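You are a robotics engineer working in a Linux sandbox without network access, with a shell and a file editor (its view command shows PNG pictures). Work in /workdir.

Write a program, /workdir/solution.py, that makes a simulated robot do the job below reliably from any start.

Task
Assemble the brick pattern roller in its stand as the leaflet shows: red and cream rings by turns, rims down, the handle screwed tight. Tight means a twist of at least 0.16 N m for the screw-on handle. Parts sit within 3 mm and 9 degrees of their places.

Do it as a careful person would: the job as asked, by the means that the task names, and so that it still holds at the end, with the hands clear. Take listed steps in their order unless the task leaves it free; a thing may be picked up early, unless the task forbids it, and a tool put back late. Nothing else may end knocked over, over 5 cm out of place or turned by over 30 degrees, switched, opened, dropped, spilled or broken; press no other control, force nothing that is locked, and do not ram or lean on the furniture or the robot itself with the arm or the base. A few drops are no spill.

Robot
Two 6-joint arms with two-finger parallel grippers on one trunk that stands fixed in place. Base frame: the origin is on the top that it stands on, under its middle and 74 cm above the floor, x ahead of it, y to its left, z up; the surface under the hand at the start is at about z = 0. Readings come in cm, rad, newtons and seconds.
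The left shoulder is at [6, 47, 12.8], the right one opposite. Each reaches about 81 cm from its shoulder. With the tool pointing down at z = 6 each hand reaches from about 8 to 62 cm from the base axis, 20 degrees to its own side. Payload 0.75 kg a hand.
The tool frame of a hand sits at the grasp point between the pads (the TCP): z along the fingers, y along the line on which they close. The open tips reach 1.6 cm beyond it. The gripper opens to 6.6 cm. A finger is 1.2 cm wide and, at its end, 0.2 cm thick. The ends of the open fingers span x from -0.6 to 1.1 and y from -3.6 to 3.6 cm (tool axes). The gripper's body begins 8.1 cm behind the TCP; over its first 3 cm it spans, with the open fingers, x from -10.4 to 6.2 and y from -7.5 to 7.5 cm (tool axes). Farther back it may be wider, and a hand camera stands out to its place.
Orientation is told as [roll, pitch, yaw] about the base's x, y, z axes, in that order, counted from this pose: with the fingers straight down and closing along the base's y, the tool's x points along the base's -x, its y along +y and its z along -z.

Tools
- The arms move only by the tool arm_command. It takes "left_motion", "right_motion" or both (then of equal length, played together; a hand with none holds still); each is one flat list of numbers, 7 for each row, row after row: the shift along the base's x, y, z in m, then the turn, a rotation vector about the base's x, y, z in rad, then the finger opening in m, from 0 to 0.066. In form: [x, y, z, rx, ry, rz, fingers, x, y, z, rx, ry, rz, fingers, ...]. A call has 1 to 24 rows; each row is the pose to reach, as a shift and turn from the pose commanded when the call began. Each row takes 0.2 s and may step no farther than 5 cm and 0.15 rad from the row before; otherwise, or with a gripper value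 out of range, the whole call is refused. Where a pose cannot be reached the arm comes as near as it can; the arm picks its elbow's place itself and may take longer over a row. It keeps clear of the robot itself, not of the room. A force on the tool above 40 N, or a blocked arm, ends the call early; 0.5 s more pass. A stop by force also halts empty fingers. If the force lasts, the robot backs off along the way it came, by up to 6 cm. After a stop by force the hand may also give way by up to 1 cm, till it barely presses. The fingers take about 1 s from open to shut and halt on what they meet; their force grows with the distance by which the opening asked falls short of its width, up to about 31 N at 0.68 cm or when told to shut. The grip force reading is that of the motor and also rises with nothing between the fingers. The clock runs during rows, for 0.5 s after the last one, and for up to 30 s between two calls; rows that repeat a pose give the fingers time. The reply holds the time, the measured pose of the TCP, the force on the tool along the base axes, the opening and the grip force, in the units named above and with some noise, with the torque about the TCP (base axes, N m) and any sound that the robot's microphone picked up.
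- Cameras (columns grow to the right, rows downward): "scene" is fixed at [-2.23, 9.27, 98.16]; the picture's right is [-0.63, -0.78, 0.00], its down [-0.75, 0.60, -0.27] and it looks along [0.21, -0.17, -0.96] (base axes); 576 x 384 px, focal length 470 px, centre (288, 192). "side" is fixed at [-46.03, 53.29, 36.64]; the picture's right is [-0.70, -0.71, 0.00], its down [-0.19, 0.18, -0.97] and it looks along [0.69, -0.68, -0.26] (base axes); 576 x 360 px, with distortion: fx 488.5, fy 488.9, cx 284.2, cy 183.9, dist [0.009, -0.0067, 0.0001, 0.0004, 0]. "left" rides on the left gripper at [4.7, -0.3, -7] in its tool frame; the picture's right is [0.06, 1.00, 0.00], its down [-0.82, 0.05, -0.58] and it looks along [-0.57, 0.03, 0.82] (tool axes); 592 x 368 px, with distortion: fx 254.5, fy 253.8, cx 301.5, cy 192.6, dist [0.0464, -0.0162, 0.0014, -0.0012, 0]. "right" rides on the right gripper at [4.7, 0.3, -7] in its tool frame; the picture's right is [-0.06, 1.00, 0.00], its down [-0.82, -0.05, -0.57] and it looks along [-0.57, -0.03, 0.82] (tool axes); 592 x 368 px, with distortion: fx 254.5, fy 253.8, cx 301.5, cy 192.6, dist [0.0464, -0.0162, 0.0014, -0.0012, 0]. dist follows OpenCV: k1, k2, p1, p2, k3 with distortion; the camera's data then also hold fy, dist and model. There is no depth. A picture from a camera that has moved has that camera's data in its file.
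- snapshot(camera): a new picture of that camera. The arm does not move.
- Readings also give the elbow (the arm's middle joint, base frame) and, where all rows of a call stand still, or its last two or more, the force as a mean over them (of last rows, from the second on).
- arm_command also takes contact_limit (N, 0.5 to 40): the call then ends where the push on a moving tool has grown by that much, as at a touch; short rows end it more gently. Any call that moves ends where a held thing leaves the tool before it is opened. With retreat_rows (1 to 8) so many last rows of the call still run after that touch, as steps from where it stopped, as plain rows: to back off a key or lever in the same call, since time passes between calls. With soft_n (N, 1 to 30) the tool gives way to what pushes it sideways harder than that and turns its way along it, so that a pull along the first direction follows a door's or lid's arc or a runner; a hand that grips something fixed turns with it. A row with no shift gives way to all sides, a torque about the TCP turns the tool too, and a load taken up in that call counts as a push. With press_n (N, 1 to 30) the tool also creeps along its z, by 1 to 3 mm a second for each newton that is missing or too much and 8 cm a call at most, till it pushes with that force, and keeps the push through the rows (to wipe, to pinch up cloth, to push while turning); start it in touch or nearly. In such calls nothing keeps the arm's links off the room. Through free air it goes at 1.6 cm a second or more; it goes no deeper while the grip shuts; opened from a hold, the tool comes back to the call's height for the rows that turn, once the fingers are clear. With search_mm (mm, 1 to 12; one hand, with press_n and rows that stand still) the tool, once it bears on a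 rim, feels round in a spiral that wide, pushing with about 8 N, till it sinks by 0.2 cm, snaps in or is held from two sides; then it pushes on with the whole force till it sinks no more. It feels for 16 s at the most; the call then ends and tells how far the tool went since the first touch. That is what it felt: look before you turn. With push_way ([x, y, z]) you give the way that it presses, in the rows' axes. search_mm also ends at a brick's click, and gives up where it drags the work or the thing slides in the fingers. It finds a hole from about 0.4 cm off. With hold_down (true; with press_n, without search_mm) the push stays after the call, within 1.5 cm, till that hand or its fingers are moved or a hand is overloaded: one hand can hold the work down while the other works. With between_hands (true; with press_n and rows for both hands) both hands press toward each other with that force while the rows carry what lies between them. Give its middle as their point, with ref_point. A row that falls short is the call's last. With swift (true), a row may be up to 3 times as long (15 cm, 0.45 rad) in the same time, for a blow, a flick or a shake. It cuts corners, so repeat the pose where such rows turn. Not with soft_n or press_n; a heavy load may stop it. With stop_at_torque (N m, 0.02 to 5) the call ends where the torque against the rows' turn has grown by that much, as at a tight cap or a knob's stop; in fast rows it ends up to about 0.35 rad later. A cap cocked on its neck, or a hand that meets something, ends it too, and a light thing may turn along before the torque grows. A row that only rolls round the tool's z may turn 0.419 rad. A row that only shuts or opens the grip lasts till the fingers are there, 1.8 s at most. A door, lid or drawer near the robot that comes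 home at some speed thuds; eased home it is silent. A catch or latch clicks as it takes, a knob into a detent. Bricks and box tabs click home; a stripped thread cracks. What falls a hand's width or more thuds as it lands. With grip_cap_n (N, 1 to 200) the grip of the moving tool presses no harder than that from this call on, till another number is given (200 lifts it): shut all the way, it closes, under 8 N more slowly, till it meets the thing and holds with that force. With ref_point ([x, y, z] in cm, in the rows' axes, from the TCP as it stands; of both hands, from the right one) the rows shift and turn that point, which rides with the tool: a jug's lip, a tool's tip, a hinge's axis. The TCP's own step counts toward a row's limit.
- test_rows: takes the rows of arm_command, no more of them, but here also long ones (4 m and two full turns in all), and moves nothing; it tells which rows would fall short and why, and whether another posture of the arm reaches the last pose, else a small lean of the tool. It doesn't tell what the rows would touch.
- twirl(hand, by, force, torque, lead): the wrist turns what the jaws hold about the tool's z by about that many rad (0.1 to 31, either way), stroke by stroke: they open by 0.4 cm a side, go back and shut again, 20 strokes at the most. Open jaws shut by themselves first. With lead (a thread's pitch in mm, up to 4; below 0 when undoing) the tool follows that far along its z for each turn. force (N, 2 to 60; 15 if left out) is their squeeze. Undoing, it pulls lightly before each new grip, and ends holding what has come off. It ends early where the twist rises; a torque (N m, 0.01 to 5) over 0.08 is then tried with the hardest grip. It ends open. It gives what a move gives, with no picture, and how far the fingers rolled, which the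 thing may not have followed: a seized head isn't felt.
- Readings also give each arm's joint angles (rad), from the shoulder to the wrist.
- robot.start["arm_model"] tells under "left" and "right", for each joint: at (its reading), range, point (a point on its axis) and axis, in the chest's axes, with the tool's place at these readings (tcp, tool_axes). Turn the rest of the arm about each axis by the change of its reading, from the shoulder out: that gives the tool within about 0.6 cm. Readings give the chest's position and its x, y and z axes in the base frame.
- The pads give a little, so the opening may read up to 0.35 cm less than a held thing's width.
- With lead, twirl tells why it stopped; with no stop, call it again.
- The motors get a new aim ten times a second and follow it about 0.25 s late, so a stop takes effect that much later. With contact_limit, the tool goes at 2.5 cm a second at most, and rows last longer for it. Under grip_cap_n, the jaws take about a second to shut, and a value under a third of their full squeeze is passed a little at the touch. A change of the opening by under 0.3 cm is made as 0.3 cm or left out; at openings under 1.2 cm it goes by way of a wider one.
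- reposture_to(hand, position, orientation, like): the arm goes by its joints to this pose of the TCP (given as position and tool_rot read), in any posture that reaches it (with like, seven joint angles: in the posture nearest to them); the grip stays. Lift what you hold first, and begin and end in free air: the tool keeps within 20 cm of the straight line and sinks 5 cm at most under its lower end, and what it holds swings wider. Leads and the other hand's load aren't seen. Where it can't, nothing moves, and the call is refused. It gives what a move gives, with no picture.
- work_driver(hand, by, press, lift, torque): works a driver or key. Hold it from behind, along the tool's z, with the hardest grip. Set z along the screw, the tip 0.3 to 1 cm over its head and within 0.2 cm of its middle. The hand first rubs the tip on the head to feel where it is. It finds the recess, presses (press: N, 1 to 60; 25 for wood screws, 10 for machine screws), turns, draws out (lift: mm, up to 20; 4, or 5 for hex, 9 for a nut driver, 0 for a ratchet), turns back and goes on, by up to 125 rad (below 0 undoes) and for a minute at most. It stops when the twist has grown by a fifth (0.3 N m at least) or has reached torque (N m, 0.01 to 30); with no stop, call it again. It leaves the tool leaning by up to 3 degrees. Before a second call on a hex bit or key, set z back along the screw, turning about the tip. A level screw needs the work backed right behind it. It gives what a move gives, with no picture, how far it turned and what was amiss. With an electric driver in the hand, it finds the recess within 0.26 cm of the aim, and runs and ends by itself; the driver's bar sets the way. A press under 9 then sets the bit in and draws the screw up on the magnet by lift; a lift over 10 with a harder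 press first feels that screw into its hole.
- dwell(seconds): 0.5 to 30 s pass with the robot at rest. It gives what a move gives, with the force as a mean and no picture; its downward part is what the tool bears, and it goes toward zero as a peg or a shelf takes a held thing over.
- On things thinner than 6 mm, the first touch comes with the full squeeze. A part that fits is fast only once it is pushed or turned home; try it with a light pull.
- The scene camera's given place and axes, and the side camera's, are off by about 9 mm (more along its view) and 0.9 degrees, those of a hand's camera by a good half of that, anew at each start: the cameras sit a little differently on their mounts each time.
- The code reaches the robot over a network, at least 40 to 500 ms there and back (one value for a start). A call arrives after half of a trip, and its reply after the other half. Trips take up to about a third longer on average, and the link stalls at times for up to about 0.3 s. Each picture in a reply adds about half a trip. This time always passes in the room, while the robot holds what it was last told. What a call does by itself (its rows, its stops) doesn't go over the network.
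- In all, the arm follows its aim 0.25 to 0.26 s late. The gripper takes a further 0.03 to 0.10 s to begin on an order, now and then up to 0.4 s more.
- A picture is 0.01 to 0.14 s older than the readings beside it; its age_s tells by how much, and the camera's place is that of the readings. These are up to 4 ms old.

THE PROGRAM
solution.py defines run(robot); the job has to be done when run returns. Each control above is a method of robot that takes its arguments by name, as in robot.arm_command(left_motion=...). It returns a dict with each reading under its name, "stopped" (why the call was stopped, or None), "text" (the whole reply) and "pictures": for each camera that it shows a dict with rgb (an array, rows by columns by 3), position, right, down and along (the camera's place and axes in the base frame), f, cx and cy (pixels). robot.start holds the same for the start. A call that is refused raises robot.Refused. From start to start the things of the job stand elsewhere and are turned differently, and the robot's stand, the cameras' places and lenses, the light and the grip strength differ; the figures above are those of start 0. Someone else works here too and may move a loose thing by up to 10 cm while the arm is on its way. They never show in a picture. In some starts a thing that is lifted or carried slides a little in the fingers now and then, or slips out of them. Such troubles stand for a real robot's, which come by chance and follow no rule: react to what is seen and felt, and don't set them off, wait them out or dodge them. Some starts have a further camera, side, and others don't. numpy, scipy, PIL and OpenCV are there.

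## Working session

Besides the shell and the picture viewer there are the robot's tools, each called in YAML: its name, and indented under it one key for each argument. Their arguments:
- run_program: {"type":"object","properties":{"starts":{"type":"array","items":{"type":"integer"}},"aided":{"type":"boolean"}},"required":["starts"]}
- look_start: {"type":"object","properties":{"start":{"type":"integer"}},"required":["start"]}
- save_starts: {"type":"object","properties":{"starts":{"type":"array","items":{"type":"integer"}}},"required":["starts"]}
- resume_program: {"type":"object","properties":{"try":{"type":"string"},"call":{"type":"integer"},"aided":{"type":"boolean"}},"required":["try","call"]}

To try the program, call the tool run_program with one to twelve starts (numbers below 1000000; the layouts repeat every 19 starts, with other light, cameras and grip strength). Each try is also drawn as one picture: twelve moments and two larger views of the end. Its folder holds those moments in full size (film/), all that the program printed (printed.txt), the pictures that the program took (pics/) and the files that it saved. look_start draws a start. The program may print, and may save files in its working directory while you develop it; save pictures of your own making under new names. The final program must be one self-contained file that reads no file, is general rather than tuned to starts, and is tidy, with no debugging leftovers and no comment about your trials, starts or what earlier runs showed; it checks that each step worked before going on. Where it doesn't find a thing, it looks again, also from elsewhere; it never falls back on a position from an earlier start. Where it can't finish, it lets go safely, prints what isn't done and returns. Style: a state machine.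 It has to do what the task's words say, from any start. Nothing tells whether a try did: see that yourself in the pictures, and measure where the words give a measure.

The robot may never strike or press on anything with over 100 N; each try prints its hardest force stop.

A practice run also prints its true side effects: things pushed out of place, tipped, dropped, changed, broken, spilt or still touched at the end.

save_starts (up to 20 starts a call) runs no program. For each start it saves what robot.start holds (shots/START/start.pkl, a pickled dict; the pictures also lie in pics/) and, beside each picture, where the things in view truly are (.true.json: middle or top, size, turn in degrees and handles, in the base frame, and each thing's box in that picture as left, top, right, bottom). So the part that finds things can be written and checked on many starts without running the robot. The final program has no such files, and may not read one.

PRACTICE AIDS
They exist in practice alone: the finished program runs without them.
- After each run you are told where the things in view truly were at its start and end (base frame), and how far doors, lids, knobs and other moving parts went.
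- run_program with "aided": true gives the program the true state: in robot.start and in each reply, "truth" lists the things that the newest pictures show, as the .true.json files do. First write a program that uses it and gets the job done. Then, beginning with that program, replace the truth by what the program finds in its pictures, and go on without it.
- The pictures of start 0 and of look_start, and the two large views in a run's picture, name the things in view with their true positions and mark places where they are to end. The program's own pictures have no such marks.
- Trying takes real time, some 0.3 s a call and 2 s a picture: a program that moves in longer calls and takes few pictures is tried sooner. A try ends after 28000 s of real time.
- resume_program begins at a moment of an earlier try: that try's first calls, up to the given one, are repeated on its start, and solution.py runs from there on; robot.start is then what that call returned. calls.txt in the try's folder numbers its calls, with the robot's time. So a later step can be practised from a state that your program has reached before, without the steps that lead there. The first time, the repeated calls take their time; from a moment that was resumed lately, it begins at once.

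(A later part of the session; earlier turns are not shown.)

View /workdir/v/a.png

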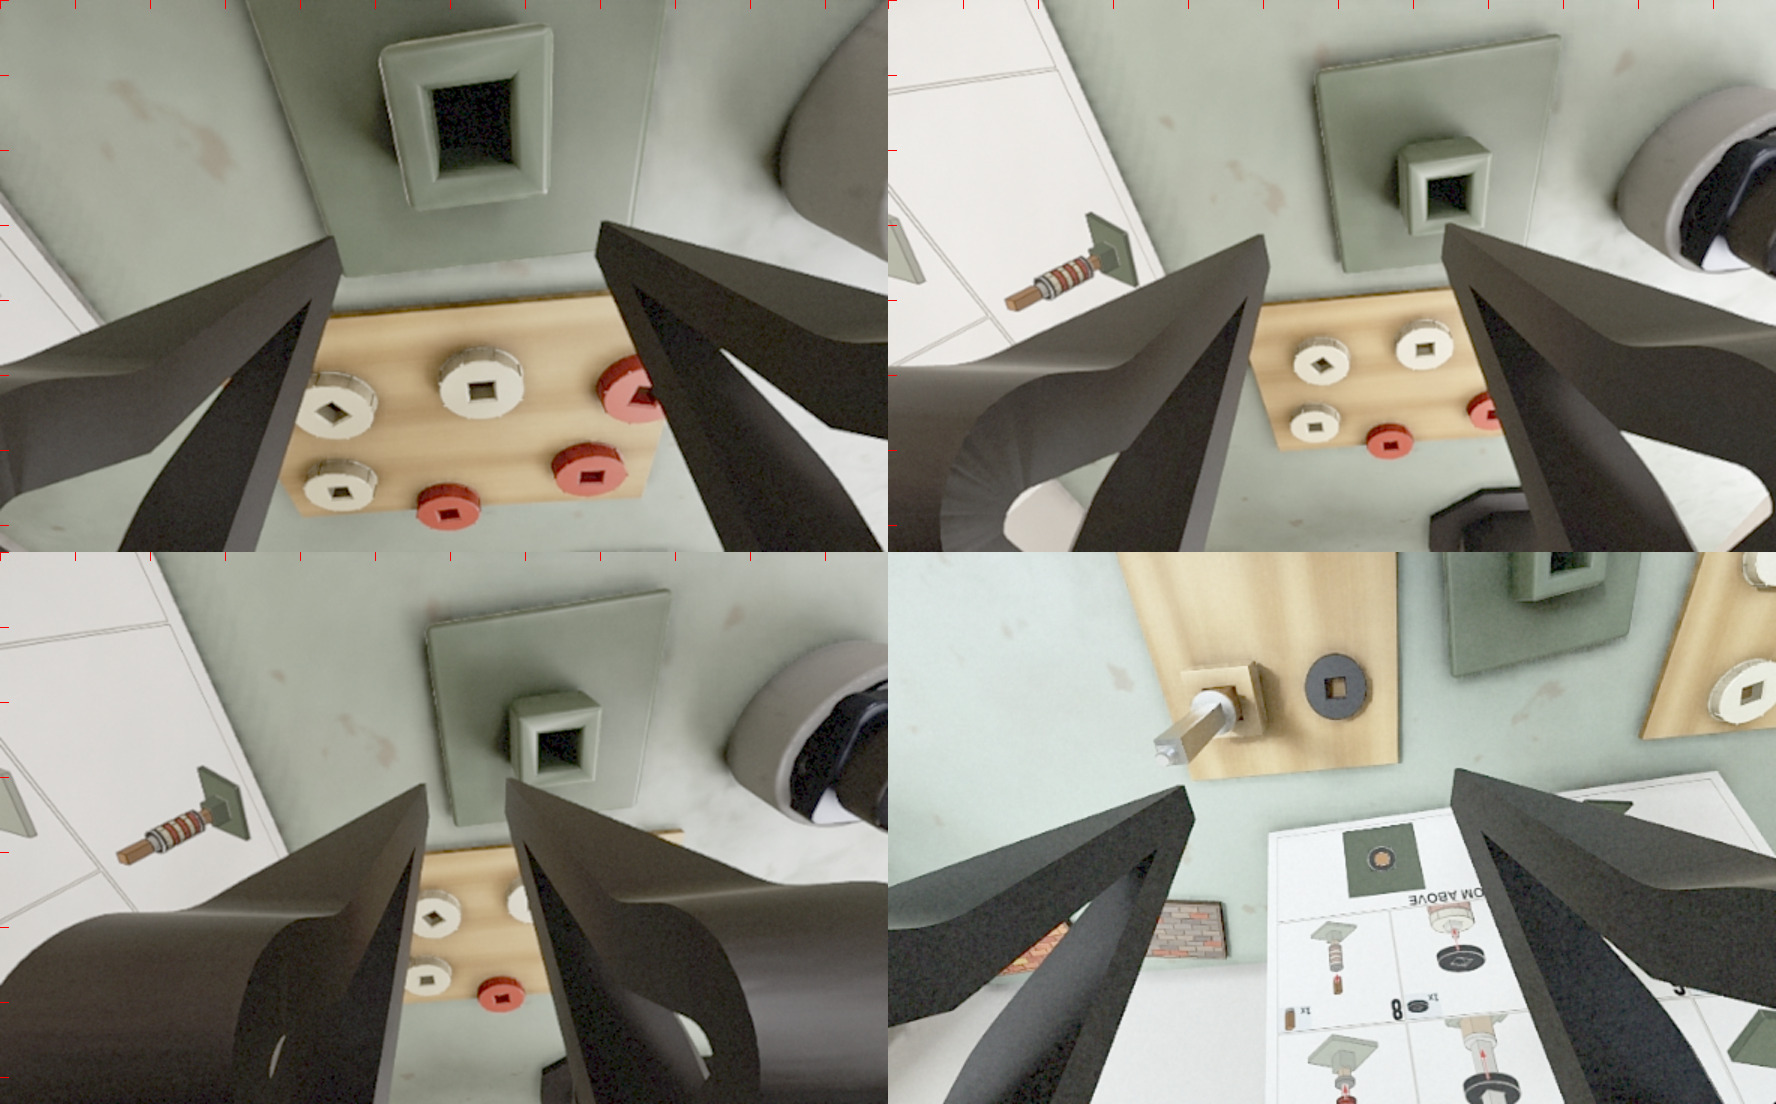

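```bash
cd /workdir && ls -la . src && cat src/geom.py src/shapes.py
```

```text
.:
total 104
drwxr-xr-x  9 agent agent 4096 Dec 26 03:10 .
drwxr-xr-x 22 root  root  4096 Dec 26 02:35 ..
drwxr-xr-x  2 agent agent 4096 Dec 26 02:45 __pycache__
-rw-r--r--  1 agent agent 2218 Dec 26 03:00 cal_an.py
-rw-r--r--  1 agent agent 1644 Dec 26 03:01 cal_an2.py
-rw-r--r--  1 agent agent 1022 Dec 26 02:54 cal_run.py
-rw-r--r--  1 agent agent 6339 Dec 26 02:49 calib_dev.py
-rw-r--r--  1 agent agent 1647 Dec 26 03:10 col.py
-rw-r--r--  1 agent agent 1646 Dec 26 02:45 dev.py
-rw-r--r--  1 agent agent 2249 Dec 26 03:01 dims.py
-rw-r--r--  1 agent agent  864 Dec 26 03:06 fing.py
-rw-r--r--  1 agent agent 2827 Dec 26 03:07 fing2.py
-rw-r--r--  1 agent agent 1318 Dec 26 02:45 kin.py
-rw-r--r--  1 agent agent 1712 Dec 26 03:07 models_dev.py
-rw-r--r--  1 agent agent  733 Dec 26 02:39 mont.py
-rw-r--r--  1 agent agent 1064 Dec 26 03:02 ov.py
drwxr-xr-x  2 agent agent 4096 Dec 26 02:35 pics
-rw-r--r--  1 agent agent 2098 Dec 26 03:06 ringdim.py
drwxr-xr-x  9 agent agent 4096 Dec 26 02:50 runs
drwxr-xr-x 41 agent agent 4096 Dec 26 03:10 shots
-rw-r--r--  1 agent agent 1491 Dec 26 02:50 solution.py
drwxr-xr-x  2 agent agent 4096 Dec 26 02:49 src
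drwxr-xr-x  3 agent agent 4096 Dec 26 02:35 start0
drwxr-xr-x  2 agent agent 4096 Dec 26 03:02 v

src:
total 20
drwxr-xr-x 2 agent agent 4096 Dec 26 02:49 .
drwxr-xr-x 9 agent agent 4096 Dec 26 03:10 ..
-rw-r--r-- 1 agent agent 2015 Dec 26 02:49 geom.py
-rw-r--r-- 1 agent agent 5496 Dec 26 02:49 shapes.py
import numpy as np
import cv2
from scipy.spatial.transform import Rotation

UP = np.array([0.0, 0.0, 1.0])


def rot(vector):
    """Rotation matrix of a rotation vector."""
    return cv2.Rodrigues(np.asarray(vector, float).reshape(3, 1))[0]


def rotvec(matrix):
    """Rotation vector of a rotation matrix."""
    return Rotation.from_matrix(matrix[:3, :3]).as_rotvec()


def frame(position=(0, 0, 0), rotation=None):
    """A 4 x 4 pose from a position (cm) and a rotation matrix."""
    pose = np.eye(4)
    pose[:3, 3] = position
    if rotation is not None:
        pose[:3, :3] = rotation[:3, :3]
    return pose


def upright(x, y, z, yaw):
    return frame((x, y, z), rot((0, 0, yaw)))


def inv(pose):
    return frame(-pose[:3, :3].T @ pose[:3, 3], pose[:3, :3].T)


def carry(pose, points):
    return np.asarray(points, float) @ pose[:3, :3].T + pose[:3, 3]


def nudge(pose, step):
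    """The pose, shifted by step[:3] and turned by step[3:] in its own axes."""
    return pose @ frame(step[:3], rot(step[3:]))


def step_between(a, b):
    """The step that nudges pose a into pose b."""
    d = inv(a) @ b
    return np.r_[d[:3, 3], rotvec(d)]


def unit(vector):
    return np.asarray(vector, float) / (np.linalg.norm(vector) + 1e-12)


def skew(v):
    return np.array([[0, -v[2], v[1]], [v[2], 0, -v[0]], [-v[1], v[0], 0]])


def adjoint(pose):
    """Maps a step of a frame, placed at pose in a parent, to the same motion as a step of the parent."""
    r = pose[:3, :3]
    return np.block([[r, skew(pose[:3, 3]) @ r], [np.zeros((3, 3)), r]])


def wrap(angle, period=2 * np.pi):
    return (angle + period / 2) % period - period / 2


def yaw_of(pose):
    return np.arctan2(pose[1, 0] - pose[0, 1], pose[0, 0] + pose[1, 1])


def tilt_of(pose):
    return np.arccos(np.clip(pose[2, 2], -1, 1))


def axes_from(z, x):
    """Rotation with the given z axis and an x axis as near to x as can be."""
    z = unit(z)
    y = unit(np.cross(z, x))
    return np.column_stack([np.cross(y, z), y, z])
from geom import *

SQUARE, ROUND = "square", "round"


class Shape:
    """The edges of a part that is built of square and round pieces along its z axis.

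    A piece is (kind, profile); a profile runs through (half width, z) points with the material on its
    left: outward along the bottom, up the side, inward along the top and down into a hole. A third
    number gives the weight of the edge at that point.
    """

    def __init__(self, pieces, spacing=0.2, aspect=1.0):
        self.rows, self.cylinders, self.solids, self.spacing = [], [], [], spacing
        self.stretch = np.array([aspect, 1.0, 1.0])
        for kind, profile in pieces:
            self._add_piece(kind, [(p + (1.0,))[:3] for p in profile])
        rows = np.vstack(self.rows)
        self.points, self.tangents = rows[:, :3] * self.stretch, rows[:, 3:6]
        self.normals, self.weights = (rows[:, 6:9], rows[:, 9:12]), rows[:, 12]

    def _add_piece(self, kind, profile):
        normals = [unit((b[1] - a[1], a[0] - b[0])) for a, b in zip(profile, profile[1:])]
        for (half, z, weight), before, after in zip(profile[1:], normals, normals[1:] + normals[-1:]):
            if half > 0 and weight > 0:
                self._add_rim(kind, half, z, before, after, weight)
        for a, b, normal in zip(profile, profile[1:], normals):
            if b[1] <= a[1]:
                continue
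            self.solids.append((kind, min(a[0], b[0]) - 0.03, a[1] + 0.02, b[1] - 0.02))
            if kind == ROUND:
                self.cylinders.append((a[0], b[0], a[1], b[1]))
                continue
            for turn in (rot((0, 0, k * np.pi / 2)) for k in range(4)):
                ends = [turn @ (p[0], p[0], p[1]) for p in (a, b)]
                self._add_line(*ends, turn @ (normal[0], 0, normal[1]), turn @ (0, normal[0], normal[1]), 1.0)

    def _add_rim(self, kind, half, z, before, after, weight):
        if kind == SQUARE:
            for turn in (rot((0, 0, k * np.pi / 2)) for k in range(4)):
                self._add_line(turn @ (half, -half, z), turn @ (half, half, z),
                               turn @ (before[0], 0, before[1]), turn @ (after[0], 0, after[1]), weight)
            return
        angles = np.linspace(0, 2 * np.pi, max(12, int(2 * np.pi * half / self.spacing)), endpoint=False)
        c, s, one = np.cos(angles), np.sin(angles), np.ones_like(angles)
        self.rows.append(np.column_stack([
            half * c, half * s, z * one, -s, c, 0 * one, before[0] * c, before[0] * s, before[1] * one,
            after[0] * c, after[0] * s, after[1] * one, weight * one]))

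    def _add_line(self, a, b, first, second, weight):
        count = int(np.linalg.norm(b - a) / self.spacing)
        if count:
            share = ((np.arange(count) + 0.75) / (count + 0.5))[:, None]
            rest = np.tile(np.r_[unit(b - a), first, second, weight], (count, 1))
            self.rows.append(np.hstack([a + share * (b - a), rest]))

    def hides(self, points, eye, margin=0.0):
        """Which of the points (in the shape's frame) the shape covers, seen from eye."""
        points = points / self.stretch
        rays = eye / self.stretch - points
        rays[np.abs(rays) < 1e-9] = 1e-9
        hidden = np.zeros(len(points), bool)
        for kind, half, z0, z1 in self.solids:
            half += margin
            cuts = (np.array([[z0 - margin], [z1 + margin]]) - points[:, 2]) / rays[:, 2]
            near, far = np.maximum(cuts.min(0), 0), np.minimum(cuts.max(0), 1)
            if kind == SQUARE:
                for k in (0, 1):
                    cuts = (np.array([[-half], [half]]) - points[:, k]) / rays[:, k]
                    near, far = np.maximum(near, cuts.min(0)), np.minimum(far, cuts.max(0))
            else:
                a = (rays[:, :2] ** 2).sum(1)
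                middle = -(rays[:, :2] * points[:, :2]).sum(1) / a
                room = middle ** 2 - ((points[:, :2] ** 2).sum(1) - half ** 2) / a
                reach = np.sqrt(np.maximum(room, 0))
                near, far = np.maximum(near, middle - reach), np.minimum(far, middle + reach)
            hidden |= far > near + 1e-6
        return hidden

    def outline(self, eye):
        """Points, tangents and weights of the edges that show from eye (in the shape's frame)."""
        rays = eye - self.points
        rays /= np.linalg.norm(rays, axis=1)[:, None]
        facing = np.maximum(*((rays * n).sum(1) for n in self.normals)) > 0.05
        points, tangents, weights = [self.points[facing]], [self.tangents[facing]], [self.weights[facing]]
        distance, bearing = np.hypot(eye[0], eye[1]), np.arctan2(eye[1], eye[0])
        for r0, r1, z0, z1 in self.cylinders:
            count = int((z1 - z0) / self.spacing)
            if not count or distance < 1.3 * max(r0, r1):
                continue
            share = (np.arange(count) + 0.5) / count
            radius = r0 + share * (r1 - r0)
            for side in (-1, 1):
                angle = bearing + side * np.arccos(r0 / distance)
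                points.append(np.column_stack([radius * np.cos(angle), radius * np.sin(angle),
                                               z0 + share * (z1 - z0)]))
                tangents.append(np.tile(UP, (count, 1)))
                weights.append(np.ones(count))
        points, tangents, weights = np.vstack(points), np.vstack(tangents), np.concatenate(weights)
        seen = ~self.hides(points, eye)
        return points[seen], tangents[seen], weights[seen]
```

```bash
cd /workdir && cat models_dev.py calib_dev.py dev.py kin.py mont.py
```

```text
import sys; sys.path.insert(0,'/workdir/src')
from shapes import *
D=dict(ring_r=2.25,ring_R=2.36,ring_h=1.1,hole=0.73,holec=0.8,disc_r=2.4,disc_h=0.9,
 plate=6.5,plate_h=1.1,sock=2.0,sock_h=5.0,bore=1.1,borec=1.3,
 grip=1.05,grip_h=5.0,collar=1.5,collar_h=5.5,shaft=0.7,shaft_h=13.5,taper=0.48,taper_h=13.75,stud=0.38,stud_h=14.6,
 ferr=1.3,ferr_h=1.02,hand=1.0,hand_h=5.5,board_h=0.8,holder=2.29,holder_h=3.8)
def make(D):
    d=type('x',(),D)
    M={}
    M['ring']=Shape([(ROUND,[(0,0),(d.ring_R,0),(d.ring_R,0.12,0),(d.ring_r,0.12,0),(d.ring_r,d.ring_h),(0,d.ring_h)]),
                     (SQUARE,[(1.2,d.ring_h),(d.holec,d.ring_h),(d.hole,d.ring_h-0.015,0)])])
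    M['disc']=Shape([(ROUND,[(0,0),(d.disc_r,0),(d.disc_r,d.disc_h),(0,d.disc_h)]),
                     (SQUARE,[(1.2,d.disc_h),(d.holec,d.disc_h),(d.hole,d.disc_h-0.015,0)])])
    M['stand']=Shape([(SQUARE,[(0,0),(d.plate,0,.3),(d.plate,d.plate_h),(d.sock,d.plate_h,.3),(d.sock,d.sock_h),(d.borec,d.sock_h),(d.bore,d.sock_h-0.015,0)])],0.3)
    M['axle']=Shape([(SQUARE,[(0,0),(d.grip,0),(d.grip,d.grip_h,0)]),(ROUND,[(0,d.grip_h),(d.collar,d.grip_h),(d.collar,d.collar_h),(0,d.collar_h)]),
        (SQUARE,[(0,d.collar_h),(d.shaft,d.collar_h,0),(d.shaft,d.shaft_h),(d.taper,d.taper_h),(0,d.taper_h)]),(ROUND,[(0,d.taper_h),(d.stud,d.taper_h,0),(d.stud,d.stud_h),(0,d.stud_h)])])
    M['handle']=Shape([(ROUND,[(0,0),(d.ferr,0),(d.ferr,d.ferr_h),(0,d.ferr_h)]),(SQUARE,[(0,d.ferr_h),(d.hand,d.ferr_h),(d.hand,d.hand_h),(0,d.hand_h)])])
    M['board']=Shape([(SQUARE,[(0,0),(9.5,0,.3),(9.5,d.board_h),(0,d.board_h)])],0.4,26/19)
    M['holder']=Shape([(SQUARE,[(0,0.8),(d.holder,0.8),(d.holder,d.holder_h),(0,d.holder_h)])],0.3)
    return M
# development only: fit camera poses to the known scene
from models_dev import *
from mont import *
class Pic:
    def __init__(s,p):
        s.rgb=p['rgb']; s.h,s.w=s.rgb.shape[:2]
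        s.f=np.array([p['f'],p.get('fy',p['f'])]); s.c=np.array([p['cx'],p['cy']]); s.dist=np.array(p.get('dist',np.zeros(5)),float)
        s.pose=frame(p['position'],Rotation.from_matrix(np.column_stack([p['right'],p['down'],p['along']])).as_matrix())
        s.tone=cv2.GaussianBlur((s.rgb.astype(np.float32)/255)**0.7,(0,0),0.7)
        s.block=np.zeros((s.h,s.w),bool)
        gx=cv2.Sobel(s.tone,cv2.CV_32F,1,0)/8; gy=cv2.Sobel(s.tone,cv2.CV_32F,0,1)/8
        s.xx=(gx*gx).sum(2); s.xy=(gx*gy).sum(2); s.yy=(gy*gy).sum(2)
        s.noise=max(np.median(np.sqrt(s.xx+s.yy)),0.003)
    def project(s,P):
        z=np.maximum(P[...,2:],1e-3); xy=np.clip(P[...,:2]/z,-1.7,1.7); x,y=xy[...,0],xy[...,1]; r=x*x+y*y
        k1,k2,p1,p2,k3=s.dist; g=1+r*(k1+r*(k2+r*k3))
        return np.stack([x*g+2*p1*x*y+p2*(r+2*x*x),y*g+p1*(r+2*y*y)+2*p2*x*y],-1)*s.f+s.c
    def ok(s,uv,m=4):
        o=(uv[:,0]>m)&(uv[:,0]<s.w-1-m)&(uv[:,1]>m)&(uv[:,1]<s.h-1-m)
        i=np.clip(np.round(uv).astype(int),0,[s.w-1,s.h-1])
        return o&~s.block[i[:,1],i[:,0]]
def finger_block(pic):
    g=cv2.GaussianBlur(pic.rgb.max(2),(0,0),1.5)<45
    g=cv2.morphologyEx(g.astype(np.uint8),cv2.MORPH_OPEN,np.ones((5,5)))
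    n,l=cv2.connectedComponents(g); keep=set(l[-3,:])|set(l[200:,2])|set(l[200:,-3]); keep.discard(0)
    m=np.isin(l,list(keep)); m[:135]=0
    pic.block=cv2.dilate(m.astype(np.uint8),np.ones((9,9)))>0
def edges(pic,Tc,objs,M,use=None):
    out=[]
    for i,(n,T) in enumerate(objs):
        if use is not None and i not in use: continue
        P,Tn,W=M[n].outline(carry(inv(T),Tc[:3,3])); Pw=carry(T,P); vis=np.ones(len(P),bool)
        for j,(n2,T2) in enumerate(objs):
            if j!=i: vis&=~M[n2].hides(carry(inv(T2),Pw),carry(inv(T2),Tc[:3,3]))
        Pc=carry(inv(Tc),Pw); uv=pic.project(Pc); vis&=pic.ok(uv)&(Pc[:,2]>2)
        t=pic.project(carry(inv(Tc)@T,P+0.02*Tn))-uv; t/=np.linalg.norm(t,axis=1)[:,None]+1e-9
        out.append(np.column_stack([Pw,uv,t[:,1],-t[:,0],W,np.full(len(P),i),P])[vis])
    return np.vstack(out)
def probe(pic,uv,n,R):
    s=np.arange(-R-1,R+1.01,0.5); xy=(uv[:,None]+s[None,:,None]*n[:,None]).astype(np.float32)
    t=np.stack([-n[:,1],n[:,0]],1)[:,None].astype(np.float32)
    pr=sum(cv2.remap(pic.tone,xy[...,0]+k*t[...,0],xy[...,1]+k*t[...,1],cv2.INTER_LINEAR,borderMode=cv2.BORDER_REPLICATE) for k in(-1,0,1))/3
    g=np.linalg.norm(pr[:,2:]-pr[:,:-2],axis=2); s=s[1:-1]
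    pk=(g[:,1:-1]>=g[:,:-2])&(g[:,1:-1]>g[:,2:]); gm=g[:,1:-1]
    sc=pk*gm/(gm+4*pic.noise)*np.exp(-0.5*(s[1:-1]/(0.6*R))**2)
    k=sc.argmax(1); r=np.arange(len(k)); a,b,c=g[r,k],g[r,k+1],g[r,k+2]
    off=s[k+1]+0.5*np.clip(0.5*(a-c)/np.minimum(a-2*b+c,-1e-9),-.5,.5)
    w=(sc[r,k]>0)*b**2/(b**2+(3*pic.noise)**2)
    return off,w
def coarse(pic,Tc,objs,M,R=30):
    best=(-1,None)
    maps=[]
    for a in np.arange(8)*np.pi/8:
        c,s=np.cos(a),np.sin(a); g=np.sqrt(np.maximum(c*c*pic.xx+2*c*s*pic.xy+s*s*pic.yy,0)); o=np.sqrt(np.maximum(s*s*pic.xx-2*c*s*pic.xy+c*c*pic.yy,0))
        g=np.maximum(g-o,0); m=(g/(g+4*pic.noise)).astype(np.float32); m[pic.block]=0.1
        maps.append(cv2.GaussianBlur(cv2.dilate(m,np.ones((3,3))),(0,0),1.5))
    maps=np.array(maps); E=edges(pic,Tc,objs,M); E=E[::max(1,len(E)//300)]; Pc=carry(inv(Tc),E[:,:3])
    o=np.round(np.arctan2(E[:,6],E[:,5])/(np.pi/8)).astype(int)%8
    g=np.radians(np.arange(-7,7.1,0.7)); rv=np.array(np.meshgrid(g,g,g[::2])).reshape(3,-1).T
    Rm=Rotation.from_rotvec(rv).as_matrix(); piv=np.array([0,0,8.4])
    for dt in [(0,0,0),(.5,0,0),(-.5,0,0),(0,.5,0),(0,-.5,0),(0,0,.6),(0,0,-.6)]:
      for sub in (0,1):
        pv=piv*sub
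        uv=pic.project((Pc-pv)@Rm+pv-dt); i=np.clip(np.round(uv).astype(int),0,[pic.w-1,pic.h-1])
        sc=(maps[o,i[...,1],i[...,0]]*E[:,7]).mean(1); k=sc.argmax()
        if sc[k]>best[0]: best=(sc[k],Tc@frame(pv)@frame((0,0,0),Rm[k])@frame(dt-pv))
    return best[1]
def refine(pic,Tc,objs,M,Rs=(8,6,6,4,4,3,2,2,2)):
    for R in Rs:
        E=edges(pic,Tc,objs,M); off,w=probe(pic,E[:,3:5],E[:,5:7],R); w=w*E[:,7]
        Pc=carry(inv(Tc),E[:,:3]); J=np.column_stack([((pic.project(carry(inv(nudge(np.eye(4),1e-4*e)),Pc))-E[:,3:5])*E[:,5:7]).sum(1)/1e-4 for e in np.eye(6)])
        d=np.zeros(6)
        for it in range(4):
            ww=w/(1+((off-J@d)/(R/3))**2); H=J.T@(J*ww[:,None])+np.diag([1,1,1,100,100,100]); d=np.linalg.solve(H,J.T@(ww*off))
        Tc=nudge(Tc,d)
    return Tc,E,off-J@d,w,H
def draw(pic,E,k=1,col=(0,255,255)):
    im=cv2.resize(pic.rgb,None,fx=k,fy=k,interpolation=cv2.INTER_CUBIC)
    for u,v in E[:,3:5]:
        u=int(round((u+.5)*k-.5)); v=int(round((v+.5)*k-.5))
        if 0<=v<im.shape[0] and 0<=u<im.shape[1]: im[v,u]=col
    return im
def scene(truth):
    objs=[]
    for t in truth:
        n=t['name']; c=t['centre']; y=np.radians(t['yaw'])
        if t['tilt']: continue
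        if 'pattern ring' in n: objs.append(('ring',upright(c[0],c[1],t['foot_top_z'][0],y)))
        elif n=='end disc': objs.append(('disc',upright(c[0],c[1],t['foot_top_z'][0],y)))
        elif n=='roller stand': objs.append(('stand',upright(c[0],c[1],0,y)))
        elif n=='roller axle': objs.append(('axle',upright(c[0],c[1],t['foot_top_z'][0],y)))
        elif n=='screw-on handle': objs.append(('handle',upright(c[0],c[1],t['foot_top_z'][0],y)))
        elif 'board' in n:
            T=upright(c[0],c[1],0,y+np.pi/2); objs.append(('board',T))
            if 'axle' in n: objs.append(('holder',T@frame((6,-4,0))))
    return objs
if __name__=='__main__':
    import json
    objs=scene(json.load(open('shots/0/pics/000_scene.true.json'))['things']); M=make(D)
    S=pickle.load(open('runs/005_start0/shots.pkl','rb'))['shots']; ims=[]; res=[]
    for i in [0,1,2,5,6,7,8,9,10]:
        pic=Pic(S[i]['pic']); finger_block(pic)
        Tc,E,r,w,H=refine(pic,coarse(pic,pic.pose,objs,M),objs,M)
        tool=frame((0,0,8.4)); d=step_between(pic.pose@tool,Tc@tool)
        print(i,np.round(d[:3],2),np.round(np.degrees(d[3:]),1),len(E),np.round(np.mean((abs(r)<1)*w),2))
        ims.append(draw(pic,E)); res.append((i,Tc))
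    save('v/a.png',montage(ims,3)); pickle.dump(res,open('v/poses5.pkl','wb'))
import numpy as np, pickle, os, time, sys
from scipy.spatial.transform import Rotation as Rot
R0=np.diag([-1.,1,-1])
def rpy(r,p,y): return Rot.from_euler('xyz',[r,p,y]).as_matrix()@R0
class Bot:
    def __init__(s,robot):
        s.r=robot; s.last=robot.start; s.g={'left':.066,'right':.066}; s.shots=[]; s.log=open('log.txt','w')
    def p(s,*a): print(*a,file=s.log,flush=True)
    def pose(s,h):
        return np.array(s.last[h+'_position']), rpy(*s.last[h+'_tool_rot'])
    def rel(s,h,d,rv=(0,0,0),g=None,step=3.0,rstep=0.12,hold=0,**k):
        d=np.array(d,float); rv=np.array(rv,float)
        if g is not None: s.g[h]=g
        n=int(min(24-hold,max(1,np.ceil(np.linalg.norm(d)/step),np.ceil(np.linalg.norm(rv)/rstep))))
        rows=[]
        for i in range(1,n+1+hold): rows+=list(d/100*min(1,i/n))+list(rv*min(1,i/n))+[s.g[h]]
        s.last=s.r.arm_command(**{h+'_motion':[float(x) for x in rows]},**k)
        return s.last
    def go(s,h,p,R,it=2):
        for i in range(it):
            p0,Rc=s.pose(h)
            s.rel(h,np.array(p)-p0,Rot.from_matrix(R@Rc.T).as_rotvec())
        p0,Rc=s.pose(h)
        s.p('go',h,np.round(p,1),'err',np.round(p0-p,2),np.round(Rot.from_matrix(Rc@R.T).as_rotvec(),3),s.last['stopped'],s.last['t'],np.round(s.last[h+'_joint angles'],2))
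    def snap(s,c,tag=''):
        sn=s.r.snapshot(camera=c)
        s.shots.append(dict(cam=c,tag=tag,pic=sn['pictures'][c],read={k:v for k,v in s.last.items() if k not in('pictures','text','truth')},truth=sn.get('truth')))
        return sn['pictures'][c]
    def save(s):
        pickle.dump(dict(start=s.r.start,shots=s.shots),open('shots.pkl','wb'))
import numpy as np
from scipy.spatial.transform import Rotation as Rot
def rv2m(v): return Rot.from_rotvec(v).as_matrix()
def m2rv(m): return Rot.from_matrix(m).as_rotvec()
class Arm:
    def __init__(s,start,h):
        m=start['arm_model'][h]; idx=[0,1,3,4,5,6]
        s.at=np.array(m['at'])[idx]; s.rng=np.array(m['range'])[idx]
        c=np.array(start['chest position'])
        s.pt=np.array(m['point'])[idx]+c; s.ax=np.array(m['axis'])[idx]; s.ax/=np.linalg.norm(s.ax,axis=1)[:,None]
        s.p0=np.array(m['tcp'])+c; s.R0=Rot.from_matrix(np.array(m['tool_axes']).T).as_matrix()
    def fk(s,q):
        R=np.eye(3); t=np.zeros(3); P=[];A=[]
        for i in range(6):
            P.append(R@s.pt[i]+t); A.append(R@s.ax[i])
            Ri=rv2m(s.ax[i]*(q[i]-s.at[i]))
            t=t+R@(s.pt[i]-Ri@s.pt[i]); R=R@Ri
        return R@s.p0+t, R@s.R0, np.array(P), np.array(A)
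    def ik(s,p,R,q):
        q=np.array(q,float)
        for it in range(100):
            pc,Rc,P,A=s.fk(q)
            e=np.r_[p-pc,20*m2rv(R@Rc.T)]
            if np.linalg.norm(e)<1e-3: break
            J=np.vstack([np.cross(A,pc-P).T,20*A.T])
            dq=np.linalg.solve(J.T@J+0.5*np.eye(6),J.T@e)
            dq*=min(1,0.3/np.abs(dq).max())
            q=np.clip(q+dq,s.rng[:,0],s.rng[:,1])
        return q,np.linalg.norm(e)
import pickle, numpy as np, cv2, sys
def load(s): return pickle.load(open(f'shots/{s}/start.pkl','rb'))
def montage(ims, cols, labels=None):
    h=max(i.shape[0] for i in ims); w=max(i.shape[1] for i in ims)
    rows=(len(ims)+cols-1)//cols
    M=np.zeros((rows*h,cols*w,3),np.uint8)
    for k,i in enumerate(ims):
        r,c=divmod(k,cols); M[r*h:r*h+i.shape[0],c*w:c*w+i.shape[1]]=i
        if labels: cv2.putText(M,str(labels[k]),(c*w+4,r*h+16),cv2.FONT_HERSHEY_SIMPLEX,0.55,(255,255,0),2)
    return M
def save(p,rgb): cv2.imwrite(p,rgb[...,::-1])
if __name__=='__main__':
    for n,ss in enumerate([range(0,9),range(9,19)]):
        save(f'v/scene{n}.png',montage([load(s)['pictures']['scene']['rgb'] for s in ss],3,list(ss)))
```

```bash
cd /workdir && cat fing2.py cal_an.py col.py; cat shots/0/pics/*scene.true.json | head -c 3000; ls shots/0 shots/0/pics
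```

```text
from calib_dev import *
from scipy.optimize import least_squares
np.set_printoptions(precision=3,suppress=True,linewidth=170)
R0=np.diag([-1.,1,-1])
def tool(read,h): return frame(read[h+'_position'],Rotation.from_euler('xyz',read[h+'_tool_rot']).as_matrix()@R0)
items=[]
S=pickle.load(open('runs/005_start0/shots.pkl','rb'))['shots']
for i in (10,15,17): items.append((0,Pic(S[i]['pic']),S[i]['read'],'right'))
n=1
for s in range(19):
    d=load(s)
    for h in('left','right'):
        items.append((n,Pic(d['pictures'][h]),d,h)); n+=1
def pts(g,w):
    a,t,cx,cy,dx,dy=g; P=[];T=[]
    for s in(-1,1):
        c=np.array([[dx,dy,-1.5],[a,t,1.6],[a,0,1.6],[-a,0,1.6],[cx,cy,-3]]); c[:,1]=s*(c[:,1]+w/2)
        for i,m in((0,20),(2,10),(3,20)):
            u=np.linspace(.1,.9,m)[:,None]; P.append(c[i]+u*(c[i+1]-c[i])); T.append(np.tile(unit(c[i+1]-c[i])*s,(m,1)))
    return np.vstack(P),np.vstack(T)
def uvn(pic,Mt,g,w):
    P,T=pts(g,w); uv=pic.project(carry(inv(Mt),P)); t=pic.project(carry(inv(Mt),P+.01*T))-uv; t/=np.linalg.norm(t,axis=1)[:,None]
    return uv,np.stack([t[:,1],-t[:,0]],1)
g=np.array([.6,.2,-1.6,.25,1.35,1.15]); X=np.zeros((n,6)); M0=[inv(tool(r,h))@p.pose for _,p,r,h in items]; Wd=[r[h+'_gripper_width'] for _,p,r,h in items]
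for k,(j,p,r,h) in enumerate(items):
    if k in(1,2): continue
    lum=cv2.GaussianBlur(p.tone.mean(2),(0,0),1.5); P,T=pts(g,Wd[k]); uv,nn=uvn(p,M0[k],g,Wd[k]); Pc=carry(inv(M0[k]),P)
    gr=np.arange(-1.5,1.51,.1); G=np.array(np.meshgrid(gr,gr,gr[::2])).reshape(3,-1).T
    u=p.project(Pc[None,::2]-G[:,None]); f=lambda q:lum[np.clip(q[...,1].round().astype(int),0,367),np.clip(q[...,0].round().astype(int),0,591)]
    sc=(np.tanh((f(u+3*nn[::2])-f(u-3*nn[::2]))/.1)).mean(1); X[j,:3]=G[np.abs(sc).argmax()]
print(sc.max(),sc.min())
for R in(8,6,4,3,2,2):
    obs=[]
    for k,(j,p,r,h) in enumerate(items):
        uv,nn=uvn(p,nudge(M0[k],X[j]),g,Wd[k]); off,w=probe(p,uv,nn,R); obs.append((uv+off[:,None]*nn,nn,w*p.ok(uv)))
    for it in range(2):
        H=np.zeros((6+6*n,)*2); b=np.zeros(6+6*n); rs=[]
        for k,(j,p,r,h) in enumerate(items):
            f=lambda x:((uvn(p,nudge(M0[k],x[6:]),x[:6],Wd[k])[0]-obs[k][0])*obs[k][1]).sum(1)
            x=np.r_[g,X[j]]; r0=f(x); J=np.column_stack([(f(x+1e-5*e)-r0)/1e-5 for e in np.eye(12)]); w=obs[k][2]/(1+(r0/(R/3))**2)
            ix=np.r_[0:6,6+6*j:12+6*j]; H[np.ix_(ix,ix)]+=J.T@(J*w[:,None]); b[ix]-=J.T@(w*r0); rs.append(np.median(abs(r0)))
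        pr=np.r_[np.full(6,0.),np.tile([4,4,4,1e4,1e4,1e4],n)]; d=np.linalg.solve(H+np.diag(pr+1e-3),b-pr*np.r_[g,X.ravel()]); g+=d[:6]; X+=d[6:].reshape(-1,6)
    print(R,g,np.median(rs),np.max(rs))
print(X.mean(0),X.std(0),abs(X).max(0)); print(X[0],X[2]); print([np.round(M0[k][:3,3],2) for k in (3,4,5,6,7,8)], [round(items[k][1].f[0]) for k in range(3,41,4)])
from calib_dev import *
from kin import Arm
from scipy.optimize import least_squares
np.set_printoptions(precision=2,suppress=True,linewidth=170)
R0=np.diag([-1.,1,-1])
def tool(read,h): return frame(read[h+'_position'],Rotation.from_euler('xyz',read[h+'_tool_rot']).as_matrix()@R0)
for run in ['006_start0','006_start21','006_start28']:
    d=pickle.load(open(f'runs/{run}/cal.pkl','rb'))
    for h in('right','left'):
        A=Arm(d['start'],h); O=[o for o in d['out'] if o['cam']==h and o['tag']=='cal' and o['q']>0.5 and np.sqrt(np.diag(np.linalg.inv(o['H']))[:3]).max()<0.06]
        mount=inv(tool(O[0]['read'],h))@O[0]['given']
        Q=[np.array(o['read'][h+'_joint angles'])[[0,1,3,4,5,6]] for o in O]
        F=[A.fk(q) for q in Q]
        Err=np.array([step_between(tool(o['read'],h),o['true']@inv(mount)) for o in O])
        fkerr=np.array([np.linalg.norm(f[0]-o['read'][h+'_position']) for f,o in zip(F,O)])
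        def design(o,f,q,lvl):
            T=tool(o['read'],h); R=T[:3,:3]; p,_,P,Ax=f
            J=np.vstack([R.T@np.cross(Ax,p-P).T,R.T@Ax.T])
            X=[np.eye(6)]
            if lvl>=1: X.append(J[:,:5])
            if lvl>=2:
                lev=lambda i,pt:np.dot(np.cross(pt-P[i],-UP),Ax[i])/30
                com=p-12*R[:,2]
                X+= [J[:,[1]]*lev(1,com),J[:,[2]]*lev(2,com),J[:,[3]]*lev(3,com)*3,J[:,[4]]*lev(4,com)*3]
            if lvl>=3:
                X+=[np.vstack([R.T,np.zeros((3,3))]),np.vstack([R.T@np.cross(np.eye(3)[:2],p-P[0]).T,R.T[:,:2]])]
            if lvl>=4:
                X+=[J*(q-np.mean(Q,0))]
            return np.hstack(X)
        print(run,h,len(O),'fk err',fkerr.max().round(2),'mean',Err.mean(0)*[1,1,1,57.3,57.3,57.3])
        W=np.array([1,1,1,10,10,10])
        for lvl in range(5):
            X=np.vstack([design(o,f,q,lvl)*W[:,None] for o,f,q in zip(O,F,Q)]); y=(Err*W).ravel(); w=np.ones(len(y))
            for it in range(10):
                th=np.linalg.solve(X.T@(X*w[:,None])+1e-3*np.eye(X.shape[1]),X.T@(w*y)); r=(y-X@th).reshape(-1,6); w=np.repeat(1/(1+(r**2).sum(1)/0.3**2),6)
            print('  lvl',lvl,'mad',1.48*np.median(abs(r/W),0)*[10,10,10,57.3,57.3,57.3], (np.r_[th[:3],57.3*th[3:15]] if lvl in(1,2) else ''))
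from calib_dev import *
import json,os
np.set_printoptions(precision=2,suppress=True,linewidth=170)
C={}
ss=sorted(int(x) for x in os.listdir('shots'))
for s in ss:
    d=load(s)
    for cam in('scene','left','right'):
        p=Pic(d['pictures'][cam]); th=json.load(open(f'shots/{s}/pics/000_{cam}.true.json'))['things']
        L=np.log(cv2.blur(p.rgb.astype(np.float32),(3,3))+6); F=np.stack([L[...,0]-L[...,1],L[...,2]-L[...,1],L[...,1]],-1)
        for t in th:
            l,tp,r,b=t['box']; n=t['name']
            if min(l,tp)<2 or r>p.w-3 or b>p.h-3: continue
            yy,xx=np.mgrid[:p.h,:p.w]; rr=np.hypot((xx-(l+r)/2)/(r-l)*2,(yy-(tp+b)/2)/(b-tp)*2)
            if 'ring' in n and 'board' not in n or 'disc' in n: m=(rr>.5)&(rr<.7)
            elif 'handle' in n: m=rr<.4
            elif 'stand' in n: m=(rr>.45)&(rr<.65)
            elif 'board' in n: m=rr<.6
            else: continue
            if m.sum()>5: C.setdefault((n,cam=='scene'),[]).append(np.median(F[m],0))
        if cam=='scene':
            P=np.array([[x,y,0] for x in range(-10,0,2) for y in list(range(-30,-10,2))+list(range(10,30,2))]); uv=p.project(carry(inv(p.pose),P)); o=p.ok(uv); uv=uv[o].astype(int)
            C.setdefault(('table',True),[]).append(np.median(F[uv[:,1],uv[:,0]],0))
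for k in sorted(C):
    a=np.array(C[k]); print(k,len(a)); print('    ',*[np.percentile(a[:,i],[2,10,50,90,98]) for i in range(3)])
save('v/a.png',montage([cv2.resize(load(s)['pictures']['scene']['rgb'],None,fx=.6,fy=.6,interpolation=cv2.INTER_AREA) for s in ss[19:]],5,[f'{s} L{s%19}' for s in ss[19:]]))
print([ (s,'side' in load(s)['pictures']) for s in ss[19:]])
{"time_s": 0.0, "things": [{"name": "roller stand", "centre": [17.3, -2.1, 2.5], "size": [13.0, 13.0, 5.0], "yaw": -89.0, "tilt": 0, "foot_top_z": [0.0, 5.0], "box": [234, 174, 318, 256]}, {"name": "roller axle", "centre": [25.5, -27.5, 8.3], "size": [3.0, 3.0, 14.6], "yaw": -90.0, "tilt": 0, "foot_top_z": [1.0, 15.6], "box": [334, 84, 351, 118]}, {"name": "end disc", "centre": [11.5, -19.0, 1.3], "size": [4.8, 4.8, 0.9], "yaw": -90.0, "tilt": 0, "foot_top_z": [0.8, 1.7], "box": [342, 174, 365, 196]}, {"name": "red pattern ring", "centre": [11.0, 21.0, 1.4], "size": [4.5, 4.5, 1.1], "yaw": -90.0, "tilt": 0, "foot_top_z": [0.8, 1.9], "box": [195, 296, 220, 321]}, {"name": "cream pattern ring", "centre": [17.7, 12.0, 1.4], "size": [4.5, 4.5, 1.1], "yaw": 1.0, "tilt": 0, "foot_top_z": [0.8, 1.9], "box": [211, 243, 234, 267]}, {"name": "red pattern ring", "centre": [8.7, 13.3, 1.4], "size": [4.5, 4.5, 1.1], "yaw": 76.0, "tilt": 0, "foot_top_z": [0.8, 1.9], "box": [233, 281, 256, 305]}, {"name": "cream pattern ring", "centre": [28.0, 21.0, 1.4], "size": [4.5, 4.5, 1.1], "yaw": -90.0, "tilt": 0, "foot_top_z": [0.8, 1.9], "box": [146, 233, 170, 256]}, {"name": "red pattern ring", "centre": [20.9, 24.8, 1.4], "size": [4.5, 4.5, 1.1], "yaw": -85.0, "tilt": 0, "foot_top_z": [0.8, 1.9], "box": [151, 271, 176, 295]}, {"name": "cream pattern ring", "centre": [26.3, 12.9, 1.4], "size": [4.5, 4.5, 1.1], "yaw": -59.0, "tilt":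 0, "foot_top_z": [0.8, 1.9], "box": [182, 215, 206, 238]}, {"name": "end disc", "centre": [25.5, -19.0, 1.3], "size": [4.8, 4.8, 0.9], "yaw": -90.0, "tilt": 0, "foot_top_z": [0.8, 1.7], "box": [300, 128, 322, 150]}, {"name": "screw-on handle", "centre": [11.5, -28.0, 3.6], "size": [2.7, 2.7, 5.5], "yaw": -90.0, "tilt": 0, "foot_top_z": [0.8, 6.3], "box": [377, 146, 395, 166]}, {"name": "roller leaflet", "centre": [46.6, -9.7, 13.3], "size": [42.0, 19.3, 26.5], "yaw": -89.0, "tilt": 0, "foot_top_z": [0.0, 26.5], "box": [84, 0, 317, 186]}, {"name": "ring parts board", "centre": [19.5, 16.5, 0.4], "size": [19.0, 26.0, 0.8], "yaw": -90.0, "tilt": 0, "foot_top_z": [0.0, 0.8], "box": [128, 189, 275, 343]}, {"name": "axle parts board", "centre": [19.5, -23.5, 1.9], "size": [19.0, 26.0, 3.8], "yaw": -90.0, "tilt": 0, "foot_top_z": [0.0, 3.8], "box": [274, 83, 415, 217]}, {"name": "grey trial tile", "centre": [51.0, -41.5, 0.4], "size": [13.0, 9.0, 0.8], "yaw": -99.0, "tilt": 0, "foot_top_z": [0.0, 0.8], "box": [301, 3, 345, 31]}]}shots/0:
pics
start.pkl

shots/0/pics:
000_left.json
000_left.png
000_left.true.json
000_right.json
000_right.png
000_right.true.json
000_scene.json
000_scene.png
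000_scene.true.json
000_side.json
000_side.png
000_side.true.json
```

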